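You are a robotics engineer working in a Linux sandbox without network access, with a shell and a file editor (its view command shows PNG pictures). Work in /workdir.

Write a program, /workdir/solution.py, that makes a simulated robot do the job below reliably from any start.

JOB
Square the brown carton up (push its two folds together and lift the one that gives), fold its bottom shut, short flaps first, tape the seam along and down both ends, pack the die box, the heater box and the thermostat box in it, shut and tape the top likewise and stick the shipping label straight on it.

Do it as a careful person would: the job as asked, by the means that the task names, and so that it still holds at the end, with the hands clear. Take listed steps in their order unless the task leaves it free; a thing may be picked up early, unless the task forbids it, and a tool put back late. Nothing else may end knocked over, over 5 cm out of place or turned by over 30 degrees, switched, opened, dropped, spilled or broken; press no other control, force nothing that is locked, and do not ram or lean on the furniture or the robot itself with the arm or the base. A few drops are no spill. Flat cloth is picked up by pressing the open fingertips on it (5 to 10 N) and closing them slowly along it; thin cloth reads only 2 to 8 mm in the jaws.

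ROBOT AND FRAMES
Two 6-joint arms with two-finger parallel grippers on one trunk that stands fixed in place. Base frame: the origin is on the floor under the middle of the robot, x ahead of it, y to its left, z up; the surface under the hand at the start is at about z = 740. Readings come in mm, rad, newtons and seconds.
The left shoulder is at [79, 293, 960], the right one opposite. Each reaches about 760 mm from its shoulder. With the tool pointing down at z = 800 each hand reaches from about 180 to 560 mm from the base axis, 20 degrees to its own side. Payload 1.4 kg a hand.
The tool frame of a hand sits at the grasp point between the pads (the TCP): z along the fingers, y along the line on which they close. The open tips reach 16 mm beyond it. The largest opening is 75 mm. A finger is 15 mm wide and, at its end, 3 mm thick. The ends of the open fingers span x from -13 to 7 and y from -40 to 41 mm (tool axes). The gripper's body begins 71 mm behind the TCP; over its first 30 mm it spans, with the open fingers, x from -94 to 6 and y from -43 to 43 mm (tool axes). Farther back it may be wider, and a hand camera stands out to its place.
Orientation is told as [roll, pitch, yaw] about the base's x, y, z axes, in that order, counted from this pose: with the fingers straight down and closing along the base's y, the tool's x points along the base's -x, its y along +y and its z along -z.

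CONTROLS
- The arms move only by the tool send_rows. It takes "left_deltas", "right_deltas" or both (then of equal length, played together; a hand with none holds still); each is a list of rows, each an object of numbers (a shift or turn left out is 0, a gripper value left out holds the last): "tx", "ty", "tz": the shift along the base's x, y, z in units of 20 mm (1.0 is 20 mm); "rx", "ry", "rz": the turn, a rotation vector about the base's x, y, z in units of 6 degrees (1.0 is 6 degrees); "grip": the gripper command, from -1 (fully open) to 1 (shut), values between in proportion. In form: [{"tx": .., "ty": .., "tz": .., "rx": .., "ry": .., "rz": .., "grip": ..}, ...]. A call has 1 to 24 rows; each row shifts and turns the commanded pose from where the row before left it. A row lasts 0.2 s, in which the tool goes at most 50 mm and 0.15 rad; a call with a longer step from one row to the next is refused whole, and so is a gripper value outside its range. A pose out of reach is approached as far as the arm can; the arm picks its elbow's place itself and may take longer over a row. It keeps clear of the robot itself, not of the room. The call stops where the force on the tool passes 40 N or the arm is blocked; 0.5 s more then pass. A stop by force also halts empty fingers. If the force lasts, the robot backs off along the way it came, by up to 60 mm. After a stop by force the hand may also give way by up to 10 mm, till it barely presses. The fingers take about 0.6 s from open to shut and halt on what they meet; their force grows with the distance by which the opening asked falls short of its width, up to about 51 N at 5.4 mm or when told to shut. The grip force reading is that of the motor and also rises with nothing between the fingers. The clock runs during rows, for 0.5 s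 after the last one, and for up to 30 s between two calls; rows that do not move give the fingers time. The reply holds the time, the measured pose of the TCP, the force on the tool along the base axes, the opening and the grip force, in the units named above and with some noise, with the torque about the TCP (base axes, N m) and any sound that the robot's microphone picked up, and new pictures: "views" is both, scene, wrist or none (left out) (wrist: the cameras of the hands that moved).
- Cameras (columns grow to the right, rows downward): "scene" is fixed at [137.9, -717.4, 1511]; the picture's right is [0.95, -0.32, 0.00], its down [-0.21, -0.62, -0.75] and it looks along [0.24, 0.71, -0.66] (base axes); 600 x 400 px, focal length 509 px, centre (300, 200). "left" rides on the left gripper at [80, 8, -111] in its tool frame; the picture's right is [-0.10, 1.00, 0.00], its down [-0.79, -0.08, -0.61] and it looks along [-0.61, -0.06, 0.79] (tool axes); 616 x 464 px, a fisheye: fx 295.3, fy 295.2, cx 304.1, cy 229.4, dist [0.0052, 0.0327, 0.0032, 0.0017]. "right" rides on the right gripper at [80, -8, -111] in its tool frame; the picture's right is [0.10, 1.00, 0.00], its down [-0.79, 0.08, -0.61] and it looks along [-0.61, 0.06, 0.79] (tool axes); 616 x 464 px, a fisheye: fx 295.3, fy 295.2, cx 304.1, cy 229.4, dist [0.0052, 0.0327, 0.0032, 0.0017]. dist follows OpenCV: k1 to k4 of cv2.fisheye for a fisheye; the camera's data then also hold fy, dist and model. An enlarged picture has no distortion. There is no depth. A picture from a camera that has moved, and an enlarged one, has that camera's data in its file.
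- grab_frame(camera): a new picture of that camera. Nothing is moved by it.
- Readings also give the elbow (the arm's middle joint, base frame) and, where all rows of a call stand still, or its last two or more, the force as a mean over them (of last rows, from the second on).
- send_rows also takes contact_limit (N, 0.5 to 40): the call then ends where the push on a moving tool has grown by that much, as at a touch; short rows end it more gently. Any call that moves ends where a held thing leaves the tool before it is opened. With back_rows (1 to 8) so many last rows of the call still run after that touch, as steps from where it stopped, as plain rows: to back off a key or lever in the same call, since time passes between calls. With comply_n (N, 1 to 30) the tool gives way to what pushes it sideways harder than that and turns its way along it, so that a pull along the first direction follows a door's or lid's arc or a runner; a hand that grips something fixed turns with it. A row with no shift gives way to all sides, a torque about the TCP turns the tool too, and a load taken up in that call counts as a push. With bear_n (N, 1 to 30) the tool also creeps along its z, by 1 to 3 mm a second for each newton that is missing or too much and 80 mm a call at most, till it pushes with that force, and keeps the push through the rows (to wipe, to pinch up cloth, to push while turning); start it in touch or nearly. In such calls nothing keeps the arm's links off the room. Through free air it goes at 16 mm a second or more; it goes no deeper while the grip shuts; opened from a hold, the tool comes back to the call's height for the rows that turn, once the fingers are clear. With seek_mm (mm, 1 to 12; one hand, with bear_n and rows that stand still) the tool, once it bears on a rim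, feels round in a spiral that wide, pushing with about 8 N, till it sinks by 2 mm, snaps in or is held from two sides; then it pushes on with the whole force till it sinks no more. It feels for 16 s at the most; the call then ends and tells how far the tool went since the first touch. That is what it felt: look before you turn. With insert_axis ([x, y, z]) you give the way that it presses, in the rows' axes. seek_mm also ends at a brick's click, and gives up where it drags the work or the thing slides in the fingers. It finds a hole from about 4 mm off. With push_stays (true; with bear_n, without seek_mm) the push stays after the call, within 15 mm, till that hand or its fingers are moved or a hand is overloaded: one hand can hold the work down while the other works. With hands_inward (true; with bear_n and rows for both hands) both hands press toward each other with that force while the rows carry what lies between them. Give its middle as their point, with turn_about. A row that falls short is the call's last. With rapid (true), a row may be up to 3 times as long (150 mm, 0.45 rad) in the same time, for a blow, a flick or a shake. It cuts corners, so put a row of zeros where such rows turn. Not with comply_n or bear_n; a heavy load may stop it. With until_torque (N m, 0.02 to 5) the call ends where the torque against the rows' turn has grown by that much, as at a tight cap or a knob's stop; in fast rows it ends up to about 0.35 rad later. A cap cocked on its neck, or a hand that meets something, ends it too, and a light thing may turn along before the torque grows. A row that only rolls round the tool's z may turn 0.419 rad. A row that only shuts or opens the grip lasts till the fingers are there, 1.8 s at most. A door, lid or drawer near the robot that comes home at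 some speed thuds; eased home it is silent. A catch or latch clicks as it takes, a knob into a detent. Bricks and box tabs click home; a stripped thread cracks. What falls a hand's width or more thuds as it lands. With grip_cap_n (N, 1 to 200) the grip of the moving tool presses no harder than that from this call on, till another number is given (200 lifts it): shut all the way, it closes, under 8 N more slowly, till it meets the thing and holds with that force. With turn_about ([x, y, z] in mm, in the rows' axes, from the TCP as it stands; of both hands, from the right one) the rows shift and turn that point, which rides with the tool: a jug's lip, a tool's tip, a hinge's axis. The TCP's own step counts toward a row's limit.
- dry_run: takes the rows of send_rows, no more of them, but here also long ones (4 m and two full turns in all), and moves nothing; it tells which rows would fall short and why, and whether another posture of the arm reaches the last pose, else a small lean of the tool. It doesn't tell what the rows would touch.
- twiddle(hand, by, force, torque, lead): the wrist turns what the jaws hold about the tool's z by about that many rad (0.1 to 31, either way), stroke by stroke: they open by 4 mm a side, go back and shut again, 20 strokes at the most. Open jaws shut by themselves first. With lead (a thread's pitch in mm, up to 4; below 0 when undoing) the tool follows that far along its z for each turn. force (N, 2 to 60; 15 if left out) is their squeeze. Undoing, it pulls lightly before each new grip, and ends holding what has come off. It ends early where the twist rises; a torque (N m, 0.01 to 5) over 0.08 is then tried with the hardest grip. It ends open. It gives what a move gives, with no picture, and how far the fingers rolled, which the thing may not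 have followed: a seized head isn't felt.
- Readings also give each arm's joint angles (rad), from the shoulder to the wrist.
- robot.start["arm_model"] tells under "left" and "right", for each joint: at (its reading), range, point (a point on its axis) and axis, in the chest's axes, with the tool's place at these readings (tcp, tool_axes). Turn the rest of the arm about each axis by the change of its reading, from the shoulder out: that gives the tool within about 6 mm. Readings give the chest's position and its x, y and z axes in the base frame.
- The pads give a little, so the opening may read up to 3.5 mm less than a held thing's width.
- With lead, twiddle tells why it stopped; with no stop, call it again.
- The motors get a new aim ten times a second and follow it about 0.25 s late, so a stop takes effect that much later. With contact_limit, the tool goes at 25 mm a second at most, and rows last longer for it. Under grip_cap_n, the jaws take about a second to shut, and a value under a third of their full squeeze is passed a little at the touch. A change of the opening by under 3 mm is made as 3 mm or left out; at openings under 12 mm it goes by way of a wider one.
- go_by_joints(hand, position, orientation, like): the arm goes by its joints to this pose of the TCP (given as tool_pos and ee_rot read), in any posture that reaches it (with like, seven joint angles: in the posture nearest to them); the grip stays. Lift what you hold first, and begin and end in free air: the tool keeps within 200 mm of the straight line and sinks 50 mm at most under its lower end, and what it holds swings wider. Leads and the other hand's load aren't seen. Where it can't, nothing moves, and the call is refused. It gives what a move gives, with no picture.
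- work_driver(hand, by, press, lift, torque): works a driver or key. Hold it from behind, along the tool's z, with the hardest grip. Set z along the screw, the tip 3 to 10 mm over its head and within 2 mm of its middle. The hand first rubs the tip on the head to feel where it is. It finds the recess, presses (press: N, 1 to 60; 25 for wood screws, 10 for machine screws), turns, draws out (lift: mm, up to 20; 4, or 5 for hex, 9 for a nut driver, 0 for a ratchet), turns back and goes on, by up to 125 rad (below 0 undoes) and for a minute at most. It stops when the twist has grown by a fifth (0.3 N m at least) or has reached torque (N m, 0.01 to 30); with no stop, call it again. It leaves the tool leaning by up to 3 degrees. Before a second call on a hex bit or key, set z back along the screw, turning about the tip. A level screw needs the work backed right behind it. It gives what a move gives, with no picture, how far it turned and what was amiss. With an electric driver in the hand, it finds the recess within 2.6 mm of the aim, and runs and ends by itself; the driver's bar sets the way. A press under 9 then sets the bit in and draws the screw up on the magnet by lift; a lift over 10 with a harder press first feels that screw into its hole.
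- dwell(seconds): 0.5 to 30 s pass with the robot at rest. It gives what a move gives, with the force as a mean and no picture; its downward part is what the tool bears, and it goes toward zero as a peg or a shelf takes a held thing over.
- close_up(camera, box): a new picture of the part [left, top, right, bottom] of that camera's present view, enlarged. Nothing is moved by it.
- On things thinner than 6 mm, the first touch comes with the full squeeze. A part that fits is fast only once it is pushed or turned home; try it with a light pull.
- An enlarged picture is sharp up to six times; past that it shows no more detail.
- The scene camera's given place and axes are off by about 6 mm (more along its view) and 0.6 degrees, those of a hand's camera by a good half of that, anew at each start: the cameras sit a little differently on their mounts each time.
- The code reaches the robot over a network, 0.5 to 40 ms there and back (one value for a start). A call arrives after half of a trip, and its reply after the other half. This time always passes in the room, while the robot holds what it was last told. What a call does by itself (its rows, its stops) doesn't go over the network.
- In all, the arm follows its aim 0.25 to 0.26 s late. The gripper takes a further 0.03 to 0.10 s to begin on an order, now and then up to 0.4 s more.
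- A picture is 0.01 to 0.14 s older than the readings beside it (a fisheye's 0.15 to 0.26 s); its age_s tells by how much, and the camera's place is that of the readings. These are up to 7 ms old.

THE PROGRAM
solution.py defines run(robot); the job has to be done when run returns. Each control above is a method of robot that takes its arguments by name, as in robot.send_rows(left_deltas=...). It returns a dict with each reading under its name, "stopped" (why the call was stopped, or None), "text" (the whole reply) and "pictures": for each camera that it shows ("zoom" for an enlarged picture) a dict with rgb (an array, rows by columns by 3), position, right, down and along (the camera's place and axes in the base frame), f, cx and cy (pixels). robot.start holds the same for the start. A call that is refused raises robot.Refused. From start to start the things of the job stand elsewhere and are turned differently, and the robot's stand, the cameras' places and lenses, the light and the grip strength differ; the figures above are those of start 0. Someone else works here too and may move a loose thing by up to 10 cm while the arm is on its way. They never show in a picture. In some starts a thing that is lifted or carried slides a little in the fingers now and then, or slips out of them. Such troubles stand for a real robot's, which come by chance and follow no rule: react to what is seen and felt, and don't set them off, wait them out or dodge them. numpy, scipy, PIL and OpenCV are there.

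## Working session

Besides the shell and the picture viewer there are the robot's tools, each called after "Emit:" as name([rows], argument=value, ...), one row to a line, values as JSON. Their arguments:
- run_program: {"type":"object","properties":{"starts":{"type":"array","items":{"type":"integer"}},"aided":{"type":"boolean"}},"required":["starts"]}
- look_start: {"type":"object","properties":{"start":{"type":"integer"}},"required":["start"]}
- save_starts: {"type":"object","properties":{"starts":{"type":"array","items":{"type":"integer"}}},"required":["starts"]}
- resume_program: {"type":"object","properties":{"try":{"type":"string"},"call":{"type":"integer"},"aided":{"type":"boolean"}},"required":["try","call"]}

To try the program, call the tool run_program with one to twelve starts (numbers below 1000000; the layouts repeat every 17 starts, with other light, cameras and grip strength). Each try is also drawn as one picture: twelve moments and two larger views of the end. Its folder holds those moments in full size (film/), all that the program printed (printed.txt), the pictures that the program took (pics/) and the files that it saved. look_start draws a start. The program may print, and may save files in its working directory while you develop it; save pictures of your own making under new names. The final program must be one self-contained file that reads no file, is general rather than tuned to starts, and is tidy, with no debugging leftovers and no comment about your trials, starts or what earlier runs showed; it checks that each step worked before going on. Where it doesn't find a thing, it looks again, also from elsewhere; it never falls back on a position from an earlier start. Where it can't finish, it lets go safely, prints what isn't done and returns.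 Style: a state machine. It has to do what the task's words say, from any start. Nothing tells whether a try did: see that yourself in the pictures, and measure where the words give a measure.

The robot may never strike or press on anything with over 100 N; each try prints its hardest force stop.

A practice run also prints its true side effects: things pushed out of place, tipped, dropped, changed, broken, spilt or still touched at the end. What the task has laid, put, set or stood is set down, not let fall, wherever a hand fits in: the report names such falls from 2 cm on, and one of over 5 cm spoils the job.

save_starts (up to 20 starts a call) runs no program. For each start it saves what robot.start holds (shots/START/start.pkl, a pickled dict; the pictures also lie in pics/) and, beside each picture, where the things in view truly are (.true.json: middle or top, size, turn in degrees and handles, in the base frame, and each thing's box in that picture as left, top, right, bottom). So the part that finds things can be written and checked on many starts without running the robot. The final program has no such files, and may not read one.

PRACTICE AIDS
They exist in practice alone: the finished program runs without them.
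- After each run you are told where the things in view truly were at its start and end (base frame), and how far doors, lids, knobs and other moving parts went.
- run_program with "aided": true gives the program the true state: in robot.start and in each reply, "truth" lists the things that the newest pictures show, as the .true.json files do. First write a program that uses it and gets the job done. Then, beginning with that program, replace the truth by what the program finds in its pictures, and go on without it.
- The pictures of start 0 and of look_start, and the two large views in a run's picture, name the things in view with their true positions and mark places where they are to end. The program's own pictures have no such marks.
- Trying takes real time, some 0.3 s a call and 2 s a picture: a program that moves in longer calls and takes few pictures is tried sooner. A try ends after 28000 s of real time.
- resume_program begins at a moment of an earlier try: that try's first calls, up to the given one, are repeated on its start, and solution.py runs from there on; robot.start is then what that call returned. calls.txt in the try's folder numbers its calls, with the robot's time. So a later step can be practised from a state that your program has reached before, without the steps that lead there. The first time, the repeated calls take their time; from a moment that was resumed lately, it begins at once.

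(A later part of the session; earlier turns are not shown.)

```bash
cd /workdir && cat src/h_job.py | sed -n 331,603p
```

```text
    def crease_short_flaps(self):
        """Holds both well past flat for a while. Then they stay down, and the long flaps don't catch on their edges."""
        rig, carton = self.rig, self.carton
        self.turn_carton(-90)
        creases = {LEFT if inward[1] < 0 else RIGHT: (crease, inward) for crease, inward in map(carton.crease, (0, 1))}
        axes = {h: rz(heading(inward)) @ self.lean(h, (16, 22), [(crease + 47*inward + z*EZ, heading(inward)) for z in (70, -45)], twists=(0,))
                for h, (crease, inward) in creases.items()}

        def both(*steps, **how):
            rig.move(**{h: [Goal(crease + d*inward + z*EZ, axes[h], 0, force and -force*EZ) for d, z, force in steps]
                        for h, (crease, inward) in creases.items()}, **how)
        self.space.approach(**{h: Goal(crease + 30*inward + 90*EZ, axes[h], 0) for h, (crease, inward) in creases.items()})
        self.sight.recheck('carton', *HANDS)
        both((30, 60, None), settle=3)
        carton.forms = [carton.form, carton.form.folded(85, 0, 1)]
        both((40, 38, 2), (52, 22, 4), (52, 5, 4), (51, -15, 4), (48, -30, 4), (45, -45, 4), speed=70)
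        rig.call('dwell', seconds=25)
        both((52, -10, 3), (52, 20, 1), speed=70)
        both((30, 90, None))
        carton.form, carton.forms = carton.forms[1], []
        return 'fold_long_flap'

    def fold_long_flap(self):
        self.turn_carton(-45)
        self.carton.x[2] = wrap(self.carton.x[2] + 45, 180) - 45
        self.fold(self.folded, LONG_FOLD, 48, 'crease_short_flaps' if self.tries > 1 else None)
        self.folded += 1
        if self.folded < 4:
            return 'fold_long_flap'
        self.done.add('shut the top' if self.carton.form.lower_shut else 'fold the bottom shut')
        return 'tape_end'

    def tape_end(self):
        """Tapes up the far end and along the seam till past its middle; the left hand holds the flaps down at first."""
        rig, carton = self.rig, self.carton
        yaw = -45 - 180*self.taped
        self.shift_carton(V(*self.bench, yaw))
        self.sight.locate('tape gun')
        self.take(RIGHT, 'tape gun', TAPING_GRIP)

        def roller(far, up, push=None, aside=0):
            along, grip = -toward(carton.x[2] + 180*self.taped), self.held[RIGHT][1]
            ahead, back = -cosd(15)*EZ - sind(15)*along, sind(15)*EZ - cosd(15)*along
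            return Goal(carton.top + far*along + up*EZ + aside*cross(along, EZ), np.column_stack([ahead, back, cross(ahead, back)]) @ grip.R,
                        push=None if push is None else push[0]*along - push[1]*EZ, point=grip.R.T @ (ROLLER - grip.at))

        def holder(up, push=None):
            along = -toward(carton.x[2] + 180*self.taped)
            return Goal(carton.top + 55*along + up*EZ, frame(-sind(35)*along - cosd(35)*EZ, y=cross(along, EZ)), 70,
                        None if push is None else -push[0]*along - push[1]*EZ)
        self.space.approach(left=holder(75), right=roller(-150, 55))
        self.sight.recheck('carton', LEFT, 'scene', tolerance=25)
        self.check_grip(RIGHT, TAPE, LEFT)
        along, point = -toward(carton.x[2] + 180*self.taped), roller(0, 0).point
        rig.move(left=holder(50), right=roller(-140, -65), settle=2, speed=100)
        for steps in ((30, 1), (18, 4)), ((9, 6), (2, 8)):
            rig.move(left=[holder(up, (0, force)) for up, force in steps], speed=50)
            rig.steer(LEFT, [EZ])
        top = 2 - self.press(LEFT, -EZ, 13)
        expect(abs(top) < 14, "the long flaps don't go down")
        carton.forms, rig.heard = [carton.form, carton.form._replace(flaps=Form.SHUT)], ''
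        rig.move(right=roller(-118, -65, (1, 0)), speed=40)
        wall = -118 + self.press(RIGHT, along, 5, point)
        expect(abs(wall + 116) < 16, "the roller doesn't meet the carton's end")
        for up in (-45, -22, -3):
            rig.move(left=holder(top, (3, 13)), right=roller(wall, up, (5, -1)), speed=30)
            rig.steer(RIGHT, [along], point, 0.3)
            expect(up < -22 or 'rip' in rig.heard, "the tape doesn't take")
        aside = -4
        rig.move(left=holder(top, (0, 13)), right=[roller(wall, 6, (3, -1)), roller(wall, 18, (0, 0)), roller(wall + 26, 20, None, aside)],
                 speed=40, settle=4)
        rig.move(right=[roller(wall + 27, up, (0.1*force, force), aside) for up, force in ((12, 1), (10, 9))], speed=30)
        for far in (-76, -62, -44, -22, 3, 30):
            rig.move(right=roller(far, 10, (1, 8), aside), speed=35)
            expect(norm(rig.lag(RIGHT, point)) < 32, "the roller doesn't run along the seam")
            aside -= 0.7*(aside + rig.lag(RIGHT, point) @ cross(along, EZ))
            if far == -62:
                rig.move(left=[holder(12, (0, 0)), Goal(holder(25).at + 70*along), Goal(holder(60).at + 130*along)], speed=120)
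        rig.move(right=[roller(30, 12, (0, 0), aside), roller(25, 40), roller(-40, 110)], speed=100)
        self.put(RIGHT, self.things['tape gun'].x)
        return 'check_tape'

    def check_tape(self):
        carton = self.carton
        self.stand_aside(*HANDS)
        view, out = self.sight.locate('carton'), toward(carton.x[2] + 180*self.taped)
        seam = [carton.top + far*out + side*cross(EZ, out) for far in range(-5, 101, 5) for side in (-12, 12)]
        expect(self.sight.shows(view, 'orange', np.array(seam)) > 0.9, "the tape isn't on the seam", 'tape_end')
        self.taped += 1
        carton.form, carton.forms = carton.forms[1], []
        if self.taped < 2:
            return 'tape_end'
        self.done.add('tape the top' if carton.form.lower_shut else 'tape the bottom')
        return 'peel_label' if carton.form.lower_shut else 'tip_over'

    def tip_over(self):
        """Lays the carton on its side, with the taped bottom away from the robot."""
        carton = self.carton
        self.sight.locate('carton')
        if not carton.form.lower_shut:
            self.turn_carton(-90)
            self.roll_carton(45, 116, self.bench, Form(True, True, Form.OPEN), Form(False, True, Form.OPEN))
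            self.sight.locate('carton')
            expect(carton.form.lower_shut, "the carton doesn't lie down")
        carton.forms = []
        return 'stand_up'

    def lane(self, name):
        """Where a box goes in the carton, as a function of the way along, aside and up, and of the hand's lean: its origin and axes."""
        along = toward(wrap(self.carton.x[2] - 45, 180) + 45)
        outward, along = cross(along, EZ), LANES[name][0]*along
        return lambda a, w, up, lean: (self.carton.place + a*along + w*outward + (8 + up)*EZ, rot(cross(outward, EZ), lean) @ rz(heading(along)))

    def pack(self):
        """Packs the next box: the long ones side by side at one end, the small one at the other."""
        rig, carton = self.rig, self.carton
        name = next((name for name in LANES if name not in self.packed), None)
        if name is None:
            self.done.add('pack the boxes')
            return 'fold_short_flap'
        box = self.things[name]
        self.turn_carton(-137, self.packing_place)
        self.stand_aside(RIGHT)
        if not self.sight.seek(name, [LEFT]) or (np.abs((box.place - carton.place) @ carton.axes)[:2] < carton.reach()).all():
            expect(box.forms and self.tries > 2, f"can't find the {name}")
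            print(f'The {name} slipped out on its way and lies nowhere on the table: it is taken to be in the carton.')
            self.packed.append(name)
            del self.space.things[name]
            return 'pack'
        grip, worth = self.best_grip(LEFT, name, packing_grips(box), box.x)
        if worth < -50:
            expect(self.move_box(name), f'no way to take the {name}')
            return 'pack'
        self.take(LEFT, name, grip)
        _, a, w, lean = LANES[name]

        def goal(*where, **how):
            origin, axes = self.lane(name)(*where)
            axes = axes @ rz(180*(grip.R[0, 0] < 0))
            return Goal(origin + axes @ grip.at, axes @ grip.R, point=TCP, **how)
        grip, near = self.held[LEFT][1], a - 15
        high = next((k for k in range(10, 40, 5) if self.space.rate(LEFT, goal(near, 0, 182, k).at, goal(near, 0, 182, k).R, TCP) > 10), 40)
        way = [(near, 0, 182, high), (near, 0.3*w, 70, max(lean, 6)), (a, w, 50, lean)]
        self.space.approach(left=goal(*way[0]))
        self.sight.recheck('carton', LEFT, 'scene', tolerance=25)
        self.feel_grip(LEFT)
        rig.move(left=goal(*way[0]), settle=3)
        rig.move(left=[goal(*where) for where in way[1:]], speed=100, settle=3)
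        short = self.lower(LEFT, [goal(a, w, up, lean, push=TOUCH) for up in (32, 21, 12)])
        expect(short < (12 if self.tries < 4 else 40), f"the {name} doesn't go down")
        self.let_go(LEFT, grip.width + 7)
        self.packed.append(name)
        rig.move(left=[goal(*where) for where in way[::-1]], speed=120)
        return 'pack'

    def pinch(self, pitch, back, up=0, **how):
        """The jaws at the label's free end on the feeder."""
        feeder = self.things['label feeder']
        along = feeder.axes[:, 1]
        return Goal(feeder.place - (47 + back)*along + (75 + up)*EZ, jaws(along, pitch, *self.label_hold), **how)

    def label_place(self):
        """The middle of the label on the carton, beside the seam as on the leaflet, and the way along it."""
        along = toward(wrap(self.carton.x[2] + 75, 180) - 75)
        return self.carton.top + 27*cross(along, EZ), along

    def laying(self, slope, back=0, up=0, off=0, **how):
        """The jaws while the label's far end lies on the carton, and the rest of it slopes up to them."""
        middle, along = self.label_place()
        return Goal(middle + off + (57 - back)*along - 101*(cosd(slope)*along - sind(slope)*EZ) + up*EZ, jaws(along, 32, *self.label_hold), **how)

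    def plan_label(self):
        """Chooses how the jaws hold the label; returns their pitch at the feeder, and the carton's heading."""
        def rate(goal, *ways):
            at, R = map(np.array, zip(*((goal(*way).at, goal(*way).R) for way in ways)))
            return min(15, self.space.rate(LEFT, at, R, gap=26, touching=['carton', 'label feeder']).min())
        carton, before, options = self.carton, self.carton.x.copy(), []
        for self.label_hold in map(tuple, grid((1, -1), range(-36, 37, 12))):
            taken, pitch = max((rate(self.pinch, (pitch, 0), (pitch, 40), (pitch, 0, 130)) - 0.3*abs(pitch - 30), pitch) for pitch in range(20, 49, 4))
            for yaw in (-90, -78, -66, -54):
                carton.x[:3] = *self.bench, yaw
                laid = rate(self.laying, (46, 0, 35), (8,), (8, 110, 70))
                options.append((min(taken, laid) + 0.2*(taken + laid) - 0.2*abs(self.label_hold[1]) - 0.02*abs(yaw + 90), self.label_hold, pitch, yaw))
        carton.x, (_, self.label_hold, pitch, yaw) = before, max(options)
        return pitch, yaw

    def peel_label(self):
        """Turns the carton so that the label can be laid on it, and peels the label off by its free end."""
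        rig = self.rig
        rig.arm[LEFT].held = np.zeros((0, 4))
        self.sight.locate('label feeder')
        pitch, yaw = self.plan_label()
        self.turn_carton(yaw)
        self.stand_aside(RIGHT)
        self.space.approach(left=self.pinch(pitch, 40, gap=26))
        self.sight.recheck('label feeder', LEFT, 'scene')
        rig.move(left=self.pinch(pitch, 28), settle=2)
        rig.move(left=self.pinch(pitch, 0), speed=50, settle=2)
        rig.move(left=Goal(gap=0, push=TOUCH), hold=4, cap=200)
        rig.move(left=[self.pinch(pitch, 0, up) for up in (75, 130)], speed=50)
        sheet = np.array([(x, y, z) for x in (-24, 24) for z in (30, 65, 95) for y in (-0.3*z, 0, 0.3*z)])
        rig.arm[LEFT].held = np.column_stack([TIP + sheet @ rot(EY, self.label_hold[1]), np.full(len(sheet), 16)])
        return 'lay_label'

    def lay_label(self):
        """Lays the label on from its far end; the right hand pins it while the left one comes off the glue, and presses it on."""
        rig = self.rig
        self.sight.locate('carton')
        self.space.approach(left=self.laying(46, 0, 35))
        self.sight.recheck('carton', 'scene', LEFT, tolerance=25)
        rig.move(left=self.laying(46, 0, 20), settle=2)
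        off = self.check_peel()
        middle, along = self.label_place()
        axes = rz(heading(-along)) @ self.lean(RIGHT, (24, 32), [(middle + far*along + up*EZ, heading(-along)) for far in (36, -38) for up in (0, 60)])

        def dab(far):
            rig.move(right=Goal(middle + far*along + 20*EZ, axes, 0))
            rig.move(right=[Goal(middle + far*along, push=-force*EZ) for force in (1, 8)], speed=40, hold=2)
        rig.arm[LEFT].held = np.zeros((0, 4))
        try:
            rig.move(left=[self.laying(slope, off=off) for slope in (44, 35, 25, 15, 10)], speed=40)
            self.space.approach(right=Goal(middle + 36*along + 60*EZ, axes, 0))
            dab(36)
        finally:
            rig.move(left=Goal(gap=22, push=TOUCH), hold=3)
        rig.move(left=[self.laying(8, back, off=off, push=TOUCH) for back in (4, 50)], speed=25)
        rig.move(left=self.laying(8, 110, 70), speed=100)
        for far in (36, 0, -40):
            if far < 36:
                dab(far)
            rig.move(right=Goal(middle + far*along + 20*EZ), speed=80)
        return 'check_label'

    def check_peel(self):
        """Looks whether the label hangs from the jaws; returns by how much they must go aside for it to come to its place."""
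        _, along = self.label_place()
        across, down = cross(along, EZ), cosd(45)*along - sind(45)*EZ
        middle = self.rig.where(LEFT) + 47*down
        seen = self.sight.check_hold(LEFT, LABEL, middle, np.column_stack([across, down, cross(across, down)]), (6, 2, 5, 8, 4, 1.5), 'scene')
        if seen is not None:
            return (middle - seen[0]) @ across*across
        feeder = self.things['label feeder']
        spots = feeder.place + grid((-30, -25, 25, 30), range(-10, 50, 10), (75,)) @ feeder.axes.T
        expect(self.sight.shows(self.sight.take('scene', spots), 'white', spots) < 0.4, "the label hasn't come off", 'peel_label')
        return 0*across

    def check_label(self):
        self.stand_aside(*HANDS)
        view = self.sight.locate('carton')
        middle, along = self.label_place()
        label = Thing([part.placed((middle[2] - TABLE)*EZ, rz(-90)) for part in LABEL])
        label.x = V(*middle[:2], heading(along))
        seen = self.sight.measure(view, label)
        expect(seen is not None, "the label doesn't lie flat on the carton", 'lay_label')
        if abs(seen[2] - label.x[2]) < 6:
            self.done.add('stick the label on straight')
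        return 'return_gun'

    def return_gun(self):
        gun = self.things['tape gun']
        if self.gun_moved:
            self.sight.locate('tape gun')
            if norm(gun.x[:2] - self.gun_home[:2]) > 15 or abs(wrap(gun.x[2] - self.gun_home[2])) > 8:
                self.move_gun(V(*self.gun_home[:2], gun.x[2] + wrap(self.gun_home[2] - gun.x[2])))
                return 'return_gun'
        self.gun_moved = False
        return 'withdraw'

    def withdraw(self):
        """Takes the hands clear of everything."""
        self.stand_aside(*HANDS)
        self.rig.move(**{h: Goal(gap=75) for h in HANDS}, hold=3, cap=200)
        return 'end'
```

```bash
cd /workdir && cat src/g_skill.py
```

```text
# ---------------------------------------------------------------- the hands' skills

class Grip:
    """How a thing is held: the TCP and the tool's axes in the thing's own axes, the width between the jaws, and its drawbacks."""

    def __init__(self, at, R, width, opening, squeeze, cost=0.0):
        self.at, self.R, self.width, self.opening, self.squeeze, self.cost = at, R, width, opening, squeeze, cost

    def goal(self, x, up=0.0, back=0.0, **how):
        R = rz(x[2]) @ self.R
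        return Goal(on_table(x) + rz(x[2]) @ self.at + up*EZ - back*R[:, 2], R, point=TCP, **how)


class Hands:
    """What the hands can do."""
    SIDES = {LEFT: 0, RIGHT: 180}
    CLAMP_RANGE = -138, -42

    def __init__(self, rig):
        self.rig, self.space = rig, Space(rig)
        self.sight = Sight(rig, self.space)
        self.things, self.carton = self.sight.things, self.sight.things['carton']
        self.held, self.packed, self.tries = {}, [], 1

    def stand_aside(self, *hands):
        self.space.make_way(self.sight.wide.eye, self.carton.corners(), hands, 270)

    def lean(self, h, slants, spots, later=(), twists=(0, -25, 25)):
        """Axes in which shut fingers best reach these spots (a place and the heading of the push), as for a push along x.

        At the later spots the carton has come along."""
        options = grid(slants, range(-30, 55, 10), twists, (1, -1))
        R = np.array([frame(V(tand(slant), side*tand(pitch), -1), y=-side*EX) @ rz(twist) for slant, pitch, twist, side in options])
        rate = np.min([self.space.rate(h, at, rz(a) @ R, gap=0, tips=False, **{how: ['carton']})
                       for how, places in (('touching', spots), ('without', later)) for at, a in places], 0)
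        best = np.argmax(np.minimum(rate, 22) - np.abs(options[:, :3] - V(slants[0], 10, 0)) @ V(0.15, 0.05, 0.08))
        expect(rate[best] > -5*self.tries, f'no room for the {h} hand')
        return R[best]

    def press(self, h, normal, force, point=TIP):
        """Presses on a face that is about where the hand is meant to be; returns how much farther on it is."""
        start = self.rig.wanted(h, point)[0]
        for _ in range(4):
            self.rig.move(**{h: Goal(push=force*normal, point=point)})
            at = self.rig.wanted(h, point)[0]
            beyond = (self.rig.where(h, point) - at) @ normal
            self.rig.move(**{h: Goal(at + beyond*normal, push=force*normal, point=point)}, speed=60)
            if abs(beyond) < 3:
                break
        return (self.rig.where(h, point) - start) @ normal

    def clamp(self, path, half, hover, squeeze, planted=None):
        """Takes the carton between the shut fingers of both hands and carries it along a path of middles and headings.

        The flat one is first pushed up to a planted hand, so that the tips on the table get under its thin edge."""
        rig, (first, a), (last, b) = self.rig, path[0], path[-1]
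        stops = [(first, a), (first + hover*EZ, a), *path[1:], (last + hover*EZ, b)]
        R, offset, wide = {}, dict.fromkeys(HANDS, np.zeros(3)), 11 if planted else 20

        def facing(h, c):
            return self.SIDES[h] - 90 + 0.6*(c + 90)
        for h, side in self.SIDES.items():
            spots = [(middle - (half + wide - 4)*toward(c + side), facing(h, c)) for middle, c in stops]
            R[h] = self.lean(h, (12, 20, 4) if planted else (32, 40, 48, 22), spots[:2], spots[2:])

        def goals(middle, c, out, force=None, lift=0, down=0):
            return {h: Goal(middle + offset[h] - (half + out)*toward(c + side), rz(facing(h, c)) @ R[h], 0,
                            None if force is None else force*toward(c + side) + (lift - down*(h == planted))*EZ)
                    for h, side in self.SIDES.items()}

        def go(*steps, **how):
            rig.move(**{h: [goals(*step)[h] for step in steps] for h in HANDS}, **how)

        def check(c):
            span = (rig.where(RIGHT) - rig.where(LEFT)) @ toward(c)
            expect(-25 < span - 2*half < 15, "the carton isn't between the fingers")
        self.space.approach(**goals(first + hover*EZ, a, wide + 6))
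        self.sight.recheck('carton', *HANDS)
        go((first + 25*bool(planted)*EZ, a, wide), settle=3)
        if planted:
            go((first - 6*EZ, a, wide, 0), speed=60)
            offset = {h: (rig.where(h) - first + 0.25*rig.force(h))*EZ + 1.5*(1 - 2*(h == planted))*EZ for h in HANDS}
            back = toward(a + self.SIDES[planted])
            go((first, a, wide, 0, 0, 6), (first - (wide + 4)*back, a, -4, 0, 0, 6), speed=30)
            go((first - wide*back, a, 0, squeeze, 0, 6), speed=30)
        else:
            go((first, a, wide, 0), (first, a, -4, 0), (first, a, 0, squeeze/2), (first, a, 0, squeeze), speed=40)
        check(a)
        for k in range(1, len(path), 3):
            for h in HANDS:
                rig.steer(h, [toward(path[k - 1][1]), EZ][:1 + bool(planted)])
            go(*[(middle, c, 0, squeeze, 0.7*len(self.packed)) for middle, c in path[k:k + 3]], speed=70, turn=20)
            check(path[k:k + 3][-1][1])
        go((last, b, 0, 0), (last + 3*EZ, b, wide, 0), speed=60)
        go((last + hover*EZ, b, wide + 6))

    def quarter_turns(self, yaw, turn):
        """Splits a turn of the carton into clampings: for each the side that is taken (0 to 3) and the share of the turn done."""
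        steps, done = [], 0.0
        while not steps or abs(turn - done) > 2:
            headings = wrap(yaw + done + 90*np.arange(4) + 90) - 90
            gains = np.clip(headings + turn - done, *self.CLAMP_RANGE) - headings
            usable = (headings >= self.CLAMP_RANGE[0] - 3) & (headings <= self.CLAMP_RANGE[1] + 3)
            side = int(np.argmin(np.abs(turn - done - gains) + 1000*~usable + 3*(np.arange(4) % 2)))
            done += gains[side]
            steps.append((side, min(1.0, done/turn) if abs(turn) > 2 else 1.0))
        return steps[:-1] + [(steps[-1][0], 1.0)]

    def sweep(self, states, sides):
        """Points that the carton covers in these states, with room for the fingers on these sides."""
        a, b = self.carton.reach()
        sheet = grid(np.linspace(-a, a, int(a/15)), np.linspace(-b, b, int(b/15)), [15] if self.carton.flat else [25, 75])
        fingers = grid((-1, 1), (-15, 0, 15), (45,)) if self.carton.flat else np.zeros((0, 3))
        return np.vstack([on_table(x) + np.vstack([sheet, fingers*V((a, b)[side % 2] + 35, 1, 1) @ rz(90*side).T]) @ rz(x[2]).T
                          for x, side in zip(states, sides)])

    def way_for_carton(self, target, loose=()):
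        """The clearest way to a place and heading: its states, the side that is clamped at each, and the least room on it."""
        start = self.carton.x[:3]
        steps = self.quarter_turns(start[2], target[2] - start[2])
        shares = np.concatenate([np.linspace(a, b, 6) for a, (_, b) in zip([0] + [share for _, share in steps], steps)])
        sides = np.repeat([side for side, _ in steps], 6)
        ways = []
        for bulge in grid((0, -25, 25, -50), (0, -25, 25, -50, 50), (0,)):
            states = start + shares[:, None]*(target - start) + np.sin(math.pi*shares)[:, None]*bulge
            room = np.array([self.space.distance(self.sweep([x], [side]), ['carton', *loose]).min() for x, side in zip(states, sides)])
            ways.append((np.minimum(room, 20).mean() + min(room[1:].min(), 15) - 0.04*norm(bulge), states, room[1:].min()))
            if ways[-1][0] >= 35:
                break
        _, states, room = max(ways, key=lambda way: way[0])
        return states, sides, room

    def shift_carton(self, target, slack=V(15, 15, 5)):
        """Slides the carton to a place and heading."""
        carton = self.carton
        for _ in range(7):
            self.sight.locate('carton')
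            if (np.abs(carton.x[:3] - target) < slack).all():
                return
            states, sides, _ = self.way_for_carton(target)
            height = TABLE if carton.flat else carton.middle()[2] + 18
            path = [(V(x, y, height), wrap(yaw + 90*sides[0])) for x, y, yaw in states[:6]]
            lifted = [(middle + (11 if carton.flat else 4)*EZ, a) for middle, a in path]
            how = (70, 5 if sides[0] % 2 else 8, RIGHT if sides[0] == 2 else LEFT) if carton.flat else (90, 6)
            self.clamp([path[0], *lifted, path[-1]], carton.reach()[sides[0] % 2] + carton.flat, *how)
            carton.x[:3] = states[5]
        raise Trouble("the carton doesn't go where it should")

    def turn_carton(self, degrees, place=None):
        """Slides the standing carton to its place, with either end toward this heading."""
        yaw = self.carton.x[2]
        self.shift_carton(V(*(self.bench if place is None else place), yaw + wrap(degrees - yaw, 180)))

    def roll_carton(self, before, height, place, form, *others):
        """Rolls the carton a quarter turn away from the robot, into another form, and sets it down at a place.

        It is lifted by a point on its ends, so far before its middle and at this height, and swings round by its own weight."""
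        carton = self.carton
        carton.x[2] = a = wrap(carton.x[2] + 90, 180) - 90
        ahead, lying = toward(a + 90), carton.form.lying
        at = carton.place - before*ahead + height*EZ + lying*(height - 72)/tand(carton.x[3])*toward(a)
        beyond = before + (74 if not lying else 52 if carton.form.lower_shut else 121)
        end = on_table(place) + (height - (74 if lying else 121))*ahead + (beyond - 1)*EZ
        top = end*FLAT + (TABLE + math.hypot(beyond, height) + 18)*EZ - 10*ahead
        path = [(at + s*(top - at), a) for s in np.linspace(0, 1, 4)] + [(top + s*(end - top) + lift*EZ, a) for s, lift in ((0.5, 0), (1, 0), (1, -1))]
        carton.forms = [carton.form, form, *others]
        try:
            self.clamp(path, 104, 100, 5)
            carton.x[:2], carton.form = place, form
        finally:
            carton.x[3], carton.doubt[3] = 90 if form.lower_shut else carton.x[3], 3 if form.lower_shut else 12
            self.lose_sight((carton.x[:2] + place)/2, (220, 300, 176))

    def lose_sight(self, place, size):
        """Till the carton is seen again, the arms keep out of all the room that it may take up."""
        self.space.things['carton'] = unknown = Thing([Block((0, 0, size[2]/2), size)])
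        unknown.x = V(*place[:2], self.carton.x[2])

    def fold(self, flap, path, rest, remedy=None):
        """One hand pushes a flap in about its crease, while the other keeps the carton from sliding; it springs back to rest.

        The path gives the fingertips' way inward and upward from the crease, and the slope and strength of their push."""
        rig, carton = self.rig, self.carton
        if carton.form.flaps[flap]:
            carton.forms = []
            return
        crease, inward = carton.crease(flap)
        h, a = (LEFT if inward[1] < 0 else RIGHT), heading(inward)
        across = (carton.LONG, carton.SHORT)[flap > 1] + carton.CARD

        def spot(d, z):
            return crease + d*inward + z*EZ
        before, carton.form = carton.form, carton.form.folded(120, flap)
        try:
            pusher = rz(a) @ self.lean(h, (22, 30, 14), [(spot(*step[:2]), a) for step in [(-25, 90), *path]])
        finally:
            carton.form = before
        backstop = rz(a + 180) @ self.lean(OTHER[h], (25, 33, 17), [(spot(across + d, z), a + 180) for d, z in ((25, 90), (4, -16))])

        def go(*steps, **how):
            rig.move(**{h: [Goal(spot(d, z), pusher, 0, push) for (d, z, push), _ in steps],
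                        OTHER[h]: [Goal(spot(across + d, z), backstop, 0, push) for _, (d, z, push) in steps]}, **how)
        self.space.approach(**{h: Goal(spot(-25, 90), pusher, 0), OTHER[h]: Goal(spot(across + 25, 90), backstop, 0)})
        self.sight.recheck('carton', *HANDS)
        crease = carton.crease(flap)[0]
        go(((-22, 57, None), (20, -16, None)), settle=3)
        carton.forms = [before.folded(angle, flap) for angle in (0, rest)]
        steps = [((d, z, force*(cosd(slope)*inward - sind(slope)*EZ)), (4, -16, -0.7*force*cosd(slope)*inward)) for d, z, slope, force in path]
        go(((-12, 57, TOUCH), (4, -16, TOUCH)), *steps[:-3], speed=60)
        expect((rig.lag(OTHER[h]) - rig.lag(h)) @ inward < 27, "the flap doesn't give", remedy)
        go(*steps[-3:], speed=60, hold=10*(flap > 1))
        expect(norm(rig.lag(h)) < 20, "the flap doesn't go down", remedy)
        go(((50, 22, TOUCH), (10, -16, TOUCH)), ((35, 55, TOUCH), (25, -10, TOUCH)), speed=80)
        go(((25, 90, None), (25, 90, None)))
        carton.form, carton.forms = carton.forms[1], []

    def rate_grips(self, h, name, grips, x):
        """How well a thing in this state can be taken with each grip."""
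        at, R = (np.array([getattr(grip, part) for grip in grips]) for part in ('at', 'R'))
        at, R, gaps = on_table(x) + at @ rz(x[2]).T, rz(x[2]) @ R, np.array([grip.opening for grip in grips])
        rate = np.zeros(len(grips))
        for gap in set(gaps):
            k = gaps == gap
            rate[k] = np.min([self.space.rate(h, at[k] - back*R[k, :, 2], R[k], TCP, gap=gap, without=[name]) for back in (0, 35, 70)], 0)
        return rate

    def grasp(self, h, name, grip):
        rig, arm, thing = self.rig, self.rig.arm[h], self.things[name]
        self.space.approach(**{h: grip.goal(thing.x, back=70, gap=grip.opening)})
        self.sight.recheck(name, h)
        rig.move(**{h: grip.goal(thing.x, back=30)}, settle=2)
        rig.move(**{h: grip.goal(thing.x, push=TOUCH)}, speed=80)
        rig.move(**{h: Goal(gap=0, push=TOUCH)}, hold=7, cap=grip.squeeze)
        if not -6 < rig.gap(h) - grip.width < 4 + 20*abs(grip.R[2, 1]):
            rig.move(**{h: Goal(gap=grip.opening, push=TOUCH)}, hold=3, cap=200)
            raise Trouble(f"the {name} isn't in the fingers")
        off = grip.R.T @ (thing.axes.T @ (rig.where(h, TCP) - thing.place) - grip.at)
        grip = Grip(grip.at + grip.R @ (off*V(1, 0, 1)), grip.R, grip.width, grip.opening, grip.squeeze)
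        balls = thing.balls()
        arm.held = np.column_stack([(balls[:, :3] - grip.at) @ grip.R, balls[:, 3]])
        arm.load = thing.weight, arm.held[:, :3].mean(0)
        self.held[h] = name, grip
        del self.space.things[name]

    def take(self, h, name, grip):
        self.grasp(h, name, grip)
        self.rig.move(**{h: self.held[h][1].goal(self.things[name].x, up=25)}, speed=100)

    def feel_grip(self, h):
        name, grip = self.held[h]
        expect(self.rig.gap(h) > grip.width - 8, f'the {name} has slipped out of the fingers')
        return name, grip

    def check_grip(self, h, form, *cameras):
        """Looks how a held thing sits in the fingers by now."""
        name, grip = self.feel_grip(h)
        tcp, R = self.rig.pose(h)
        axes = R @ grip.R.T
        seen = self.sight.check_hold(h, form, tcp - axes @ grip.at, axes, (5, 1.5, 5, 0.7, 5, 0.7), *cameras)
        if seen is not None:
            origin, axes = seen
            self.held[h] = name, Grip(axes.T @ (tcp - origin), axes.T @ R, grip.width, grip.opening, grip.squeeze)

    def lower(self, h, goals):
        """Takes what a hand holds down through these goals, till it bears on something; returns how far above the last it is."""
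        rig = self.rig
        free = rig.force(h)[2]
        for k, goal in enumerate(goals + goals[-1:]*3):
            if k >= len(goals):
                if rig.lag(h, TCP)[2] < 4:
                    break
                rig.steer(h, [EX, EY], TCP, 0.8)
            rig.move(**{h: goal}, speed=50)
            if rig.force(h)[2] - free > 9 and rig.lag(h, TCP)[2] > 3:
                break
        self.feel_grip(h)
        return (rig.where(h, TCP) - goals[-1].at)[2]

    def let_go(self, h, gap):
        name, _ = self.held.pop(h)
        arm = self.rig.arm[h]
        arm.held, arm.load = np.zeros((0, 4)), None
        self.rig.move(**{h: Goal(gap=gap, push=TOUCH)}, hold=3, cap=200)
        return name

    def put(self, h, x):
        """Sets what a hand holds down on the table."""
        grip = self.held[h][1]
        self.space.approach(**{h: grip.goal(x, up=28)})
        self.rig.move(**{h: grip.goal(x, up=20)}, settle=3)
        self.lower(h, [grip.goal(x, up=up, push=TOUCH) for up in (8, -2)])
        self.leave(h, x)

    def leave(self, h, x):
        name, grip = self.held[h]
        self.things[name].x, self.space.things[name] = x, self.things[name]
        self.let_go(h, grip.opening)
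        self.rig.move(**{h: grip.goal(x, back=70)})

    def back_off(self):
        """Takes both hands off whatever they touch; what they have lost is noted as lying about."""
        for h, (name, grip) in list(self.held.items()):
            if self.rig.gap(h) < grip.width - 8:
                self.space.things[self.let_go(h, grip.opening)] = self.things[name]
                self.things[name].forms = box_forms(name) if name in BOXES else []
        goals = {}
        for h in HANDS:
            at, R = self.rig.where(h), self.rig.wanted(h)[1]
            away = unit((at - self.carton.place)*FLAT)
            ways = np.array([at + far*unit(way) for far in (100, 70, 35, 10) for way in (-R[:, 2], EZ - R[:, 2], EZ, EZ + away)])
            q, margin = self.rig.arm[h].solve(ways - R @ TIP, np.array([R]*len(ways)))
            worth = np.minimum(np.minimum(margin, self.space.room({h: q})), 15) - 0.7*np.arange(len(ways))
            goals[h] = [Goal(at, push=TOUCH), Goal(ways[np.argmax(worth)])]
        self.rig.move(**goals, speed=100)
        self.rig.realign()
```

```bash
cd /workdir && cat src/f_sight.py
```

```text
class Sight:
    """The cameras. They find the things, and their own errors and those of the arms.

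    bias: the scene camera's shift and turn, then for each arm its joints' offsets, its shift and that of its camera."""
    REGION = V(150, -700), V(900, 480)
    FIRST = {LEFT: 6, RIGHT: 18}

    def __init__(self, rig, space):
        self.rig, self.space, self.things = rig, space, things_of_the_job()
        self.white = {camera: white_of(picture) for camera, picture in rig.now['pictures'].items()}
        root = np.diag([6, 6, 8, 0.01, 0.01, 0.01] + 2*[0.01, 0.012, 0.012, 0.05, 0.035, 0.035, 4, 4, 3, 4, 3, 5])
        for h, k in self.FIRST.items():
            root[k + 6:k + 9, k:k + 6] = -rig.arm[h].levers(rig.joints(h), TCP).T @ root[k:k + 6, k:k + 6]
        self.prior = self.bias, self.spread = np.zeros(len(root)), root @ root.T
        self.views = [self.view(camera, rig.now['pictures'][camera], True) for camera in ('scene', *HANDS)]
        self.wide = self.views[0]

    def view(self, camera, picture, check_mount=False, bare=None):
        view = View(picture, self.white[camera], len(self.bias))
        if camera == 'scene':
            view.gain[:, :6] = np.eye(6)
        else:
            arm, q, k = self.rig.nominal[camera], self.rig.joints(camera), self.FIRST[camera]
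            view.pivot, R = arm.pose(q)
            view.gain[:3, k + 9:k + 12] = R
            if check_mount:
                self.check_mount(view, R, self.rig.gap(camera))
            view.gain[:, k:k + 9] = np.block([[arm.levers(q, TCP).T, np.eye(3)], [arm.chain(q)[2].T, np.zeros((3, 3))]])
            view.doubt = V(1.3, 1.3, 1.3, 0.006, 0.006, 0.006)
        view.error = view.gain @ self.bias
        for h in HANDS:
            centres, radii = self.rig.arm[h].spheres(self.rig.joints(h))
            shown = np.ones(len(radii), bool)
            shown[Arm.HAND_BALLS:-Arm.LINKS] = h != bare
            shown[Arm.PALM:Arm.HAND_BALLS] = shown[-Arm.LINKS:] = h != camera
            view.hide(centres[shown], radii[shown] + 3)
        return view

    def check_mount(self, view, R, gap):
        """Learns how a hand's camera sits from where it shows the open fingers."""
        fingers = Thing([Block(view.pivot + R @ (side*gap/2*EY) - TABLE*EZ, (2, 2*side, 2), 'dark', R, FINGER) for side in (-1, 1)])
        fingers.doubt, view.doubt = np.zeros(3), V(0.5, 0.5, 0.5, 0, 0, 0)
        fit = Fit([view], [fingers], *self.prior, (10, 6, 3, 2, 1.5))
        if fit.match > 0.55:
            self.bias, self.prior = self.bias + fit.bias - self.prior[0], (fit.bias, fit.spread)

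    def take(self, camera, points=None, **how):
        """A new picture; of the scene camera, enlarged round these points. What the hands hold is left out, but for a bare one."""
        if camera == 'scene' and points is not None:
            uv, size = self.wide.project(points, self.bias[:6]), V(*self.wide.grey.shape[::-1])
            half = np.clip(((np.ptp(uv, axis=0) + 70)/size).max(), 0.25, 1)*size/2
            middle = np.clip((uv.min(0) + uv.max(0))/2, half, size - half)
            if half[0] < 0.42*size[0]:
                box = [round(v) for v in (*middle - half, *middle + half)]
                return self.view(camera, self.rig.call('close_up', camera=camera, box=box)['pictures']['zoom'], **how)
        return self.view(camera, self.rig.call('grab_frame', camera=camera)['pictures'][camera], **how)

    def search(self, view, name, low, high):
        """Seeks a thing between two corners of the table, and notes where and in which form it is."""
        thing, found = self.things[name], []
        before = thing.form, thing.x
        for thing.form, thing.x in thing.variants():
            view.error = view.gain @ self.bias
            starts = likely_states(view, thing, low, high, self.space.blocks([name]))
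            for state, score in [start for start in starts if start[1] > 0.25] + [(thing.x, 0.5)]*(name in self.space.things):
                fit = Fit([view], [thing], self.bias, self.spread, (14, 8, 5, 3, 3), [state])
                if fit.match > 0.72 and fit.sight > thing.enough:
                    found.append((fit.match + 0.4*score + 0.2*fit.sight, thing.form, fit.states[0]))
        view.error, (thing.form, thing.x) = view.gain @ self.bias, before
        if found:
            _, thing.form, state = max(found, key=lambda option: option[0])
            thing.adopt(state)
            self.space.things[name] = thing
        return bool(found)

    def calibrate(self, views, known, reach, trust):
        """Fits all the known things at once, and learns the errors from that."""
        things = list(self.space.things.values())
        fit = things and Fit(views, things, *known, reach, trust=trust, guess=self.bias)
        if not fit or fit.match < 0.7 or fit.matched < 25:
            return False
        self.bias, self.spread = fit.bias, fit.spread
        for h, k in self.FIRST.items():
            self.rig.arm[h].offset, self.rig.arm[h].shift = fit.bias[k:k + 6], fit.bias[k + 6:k + 9]
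        for thing, state in zip(things, fit.states):
            thing.adopt(state)
        return True

    def gather(self, view):
        """Learns from a view, and seeks in it what is still missing."""
        if view.doubt.any() and not self.calibrate([view], (self.bias, 2*self.spread), (35, 25, 15, 8, 5), 8):
            return
        self.views.append(view)
        for name, thing in self.things.items():
            fit = name in self.space.things and Fit([view], [thing], self.bias, self.spread, (6, 3))
            if not fit or fit.match < 0.6 and fit.sight > thing.enough:
                self.search(view, name, *self.REGION)
        self.calibrate(self.views, self.prior, (6, 3), 1)

    def survey(self):
        """Finds all the things, from the scene camera and from postures of the hands all over the table."""
        first, self.views = self.views, []
        self.gather(first[0])
        views = self.look_round(HANDS)
        self.gather(next(views))
        for view in first[1:]:
            self.gather(view)
        for look in (((400, 200, 890, 0, 10), (330, -170, 860, 30, 0)), ((380, -10, 860, 30, 10), (400, -450, 890, 0, 10)),
                     ((440, -60, 870, 20, 35), (330, -400, 860, -20, 20)), ((300, 220, 900, -10, 0), (400, -230, 860, 25, 30))):
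            self.space.travel(**{h: self.space.posture(h, V(x, y, z), rot(EX, -roll*self.rig.arm[h].side) @ rot(EY, -pitch) @ DOWN)
                                 for h, (x, y, z, roll, pitch) in zip(HANDS, look)})
            for h in HANDS:
                self.gather(self.take(h, check_mount=True))
        while set(self.things) - set(self.space.things) and (view := next(views, None)):
            self.gather(view)
        missing = [name for name in self.things if name not in self.space.things]
        if missing:
            raise Trouble(f"can't find the {' and the '.join(missing)}")
        if not self.calibrate(self.views, self.prior, (4, 3, 3), 1):
            raise Trouble("the pictures don't agree")
        self.turn_by_slots(self.things['carton'])
        self.find_leaflet()

    def find_leaflet(self):
        """The leaflet stands at the back and faces the robot; it is known by its drawings."""
        leaflet = Thing(LEAFLET, 90)
        leaflet.x[2] = -90
        leaflet.x, score = max((likely_states(view, leaflet, *self.REGION, self.space.blocks())[0] for view in self.views),
                               key=lambda found: found[1])
        if score > 0.45:
            self.space.things['leaflet'] = leaflet

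    def turn_by_slots(self, carton):
        """The flat carton's heading runs from its short upper panel to its long one; the slots lie between them."""
        def darkness(side):
            lines = np.array([[(side*(u - 30), side*v, 10) for v in (*range(-112, -60, 6), *range(64, 116, 6))] for u in range(-8, 9)])
            total = 0
            for view in self.views:
                uv = view.project(carton.place + lines @ carton.axes.T)
                shade = (np.log(sample(view.grey, uv) + 0.05)*sample(view.whole, uv).min(0)).sum(1)
                total += np.median(shade) - shade.min()
            return total
        carton.x[2] = wrap(carton.x[2] + 180*(darkness(-1) > darkness(1)))

    def peek(self, h, target, side):
        """Points a hand's camera at a place, from one side or the other."""
        arm = self.rig.arm[h]
        poses = [rz(heading(target - arm.base) + turn) @ rot(EX, roll) @ rot(EY, -pitch) @ DOWN
                 for pitch in (5, 20, 35, 50) for roll in (0, 20*side) for turn in (0, 35*side)]
        q, margin = (np.array(part) for part in zip(*(arm.solve(target - far*R[:, 2], R) for far in (170, 230) for R in poses)))
        worth = np.minimum(np.minimum(margin, self.space.room({h: q})), 20) - 0.1*np.arange(len(q))
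        if worth.max() > 0:
            self.space.travel(**{h: q[np.argmax(worth)]})
        return worth.max() > 0

    def look_round(self, free):
        """Views of the whole table: the scene camera's, then those of the free hands from here and there."""
        self.space.make_way(self.wide.eye, grid((250, 400, 550), range(-450, 301, 150), (TABLE,)), free)
        yield self.take('scene')
        for x, y in ((230, 130), (240, 300), (400, 150), (560, 250), (600, 20), (420, 380), (280, -480), (500, -560), (260, -200)):
            h = LEFT if y > -100 else RIGHT
            if h in free and self.peek(h, V(x, y, TABLE + 60), 1):
                yield self.take(h)

    def glances(self, points, free):
        """Ever more laborious views of these points; only the free hands are moved for them."""
        uv = self.wide.project(points, self.bias[:6])
        if ((uv > 0) & (uv < self.wide.grey.shape[::-1])).all(1).mean() > 0.6:
            if sum(self.space.hiding(h, self.rig.joints(h), self.wide.eye, points) for h in HANDS) < 0.3 or not free:
                yield self.take('scene', points)
            if free:
                self.space.make_way(self.wide.eye, points, free)
                yield self.take('scene', points)
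        middle = points.mean(0)
        for h in sorted(free, key=lambda h: norm(middle - self.rig.arm[h].base)):
            for side in (1, -1):
                if self.peek(h, middle, side):
                    yield self.take(h)

    def seek(self, name, free=HANDS):
        """Seeks a thing where it was last, then all over the table. Returns the view that shows it, or None."""
        thing = self.things[name]
        for views, region in ((self.glances(thing.corners(), free), (thing.x[:2] - 150, thing.x[:2] + 150)),
                              (self.look_round(free), self.REGION)):
            for view in views:
                if self.search(view, name, *region):
                    return view
        return None

    def locate(self, name):
        view = self.seek(name)
        expect(view, f"can't find the {name}")
        return view

    def check_hold(self, h, form, origin, axes, doubt, *cameras):
        """Where the thing in a hand truly is: its origin and axes, given as they should be; None if it doesn't show there."""
        thing = Held(form, origin, axes, *self.rig.pose(h), doubt)
        fit = Fit([self.take(camera, thing.corners(), bare=h) for camera in cameras], [thing], self.bias, self.spread)
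        return thing.pose(fit.states[0]) if fit.match > 0.5 and fit.matched > 12 else None

    def measure(self, view, thing):
        """The state of a thing that is about where it should be; None if it doesn't show there."""
        fit = Fit([view], [thing], self.bias, self.spread)
        return fit.states[0] if fit.match > 0.6 and fit.matched > 12 else None

    def shows(self, view, paint, points):
        """The share of those of these points in sight that have this paint."""
        uv = view.project(points)[None]
        seen = sample(view.whole, uv) > 0.9
        expect(seen.mean() > 0.5, 'the view is blocked')
        return float((sample(view.paint(paint), uv)[seen] > 0.4).mean())

    def recheck(self, name, *cameras, tolerance=14):
        """A last look before a thing is touched: is it still where it was?"""
        thing = self.things[name]
        views, fits = [self.take(camera, thing.corners()) for camera in cameras], []
        for thing.form in thing.forms or [thing.form]:
            fits.append((Fit(views, [thing], self.bias, self.spread, (18, 10, 6, 3, 3), trust=2), thing.form))
        fit, thing.form = max(fits, key=lambda option: option[0].match)
        expect(fit.match > 0.55 or fit.sight < 0.1, f'the {name} is no longer where it was')
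        if fit.matched > 25:
            before = thing.x
            thing.adopt(fit.states[0])
            expect(norm((thing.x - before)[:3]) < tolerance, f'the {name} has moved')
        return fit
```

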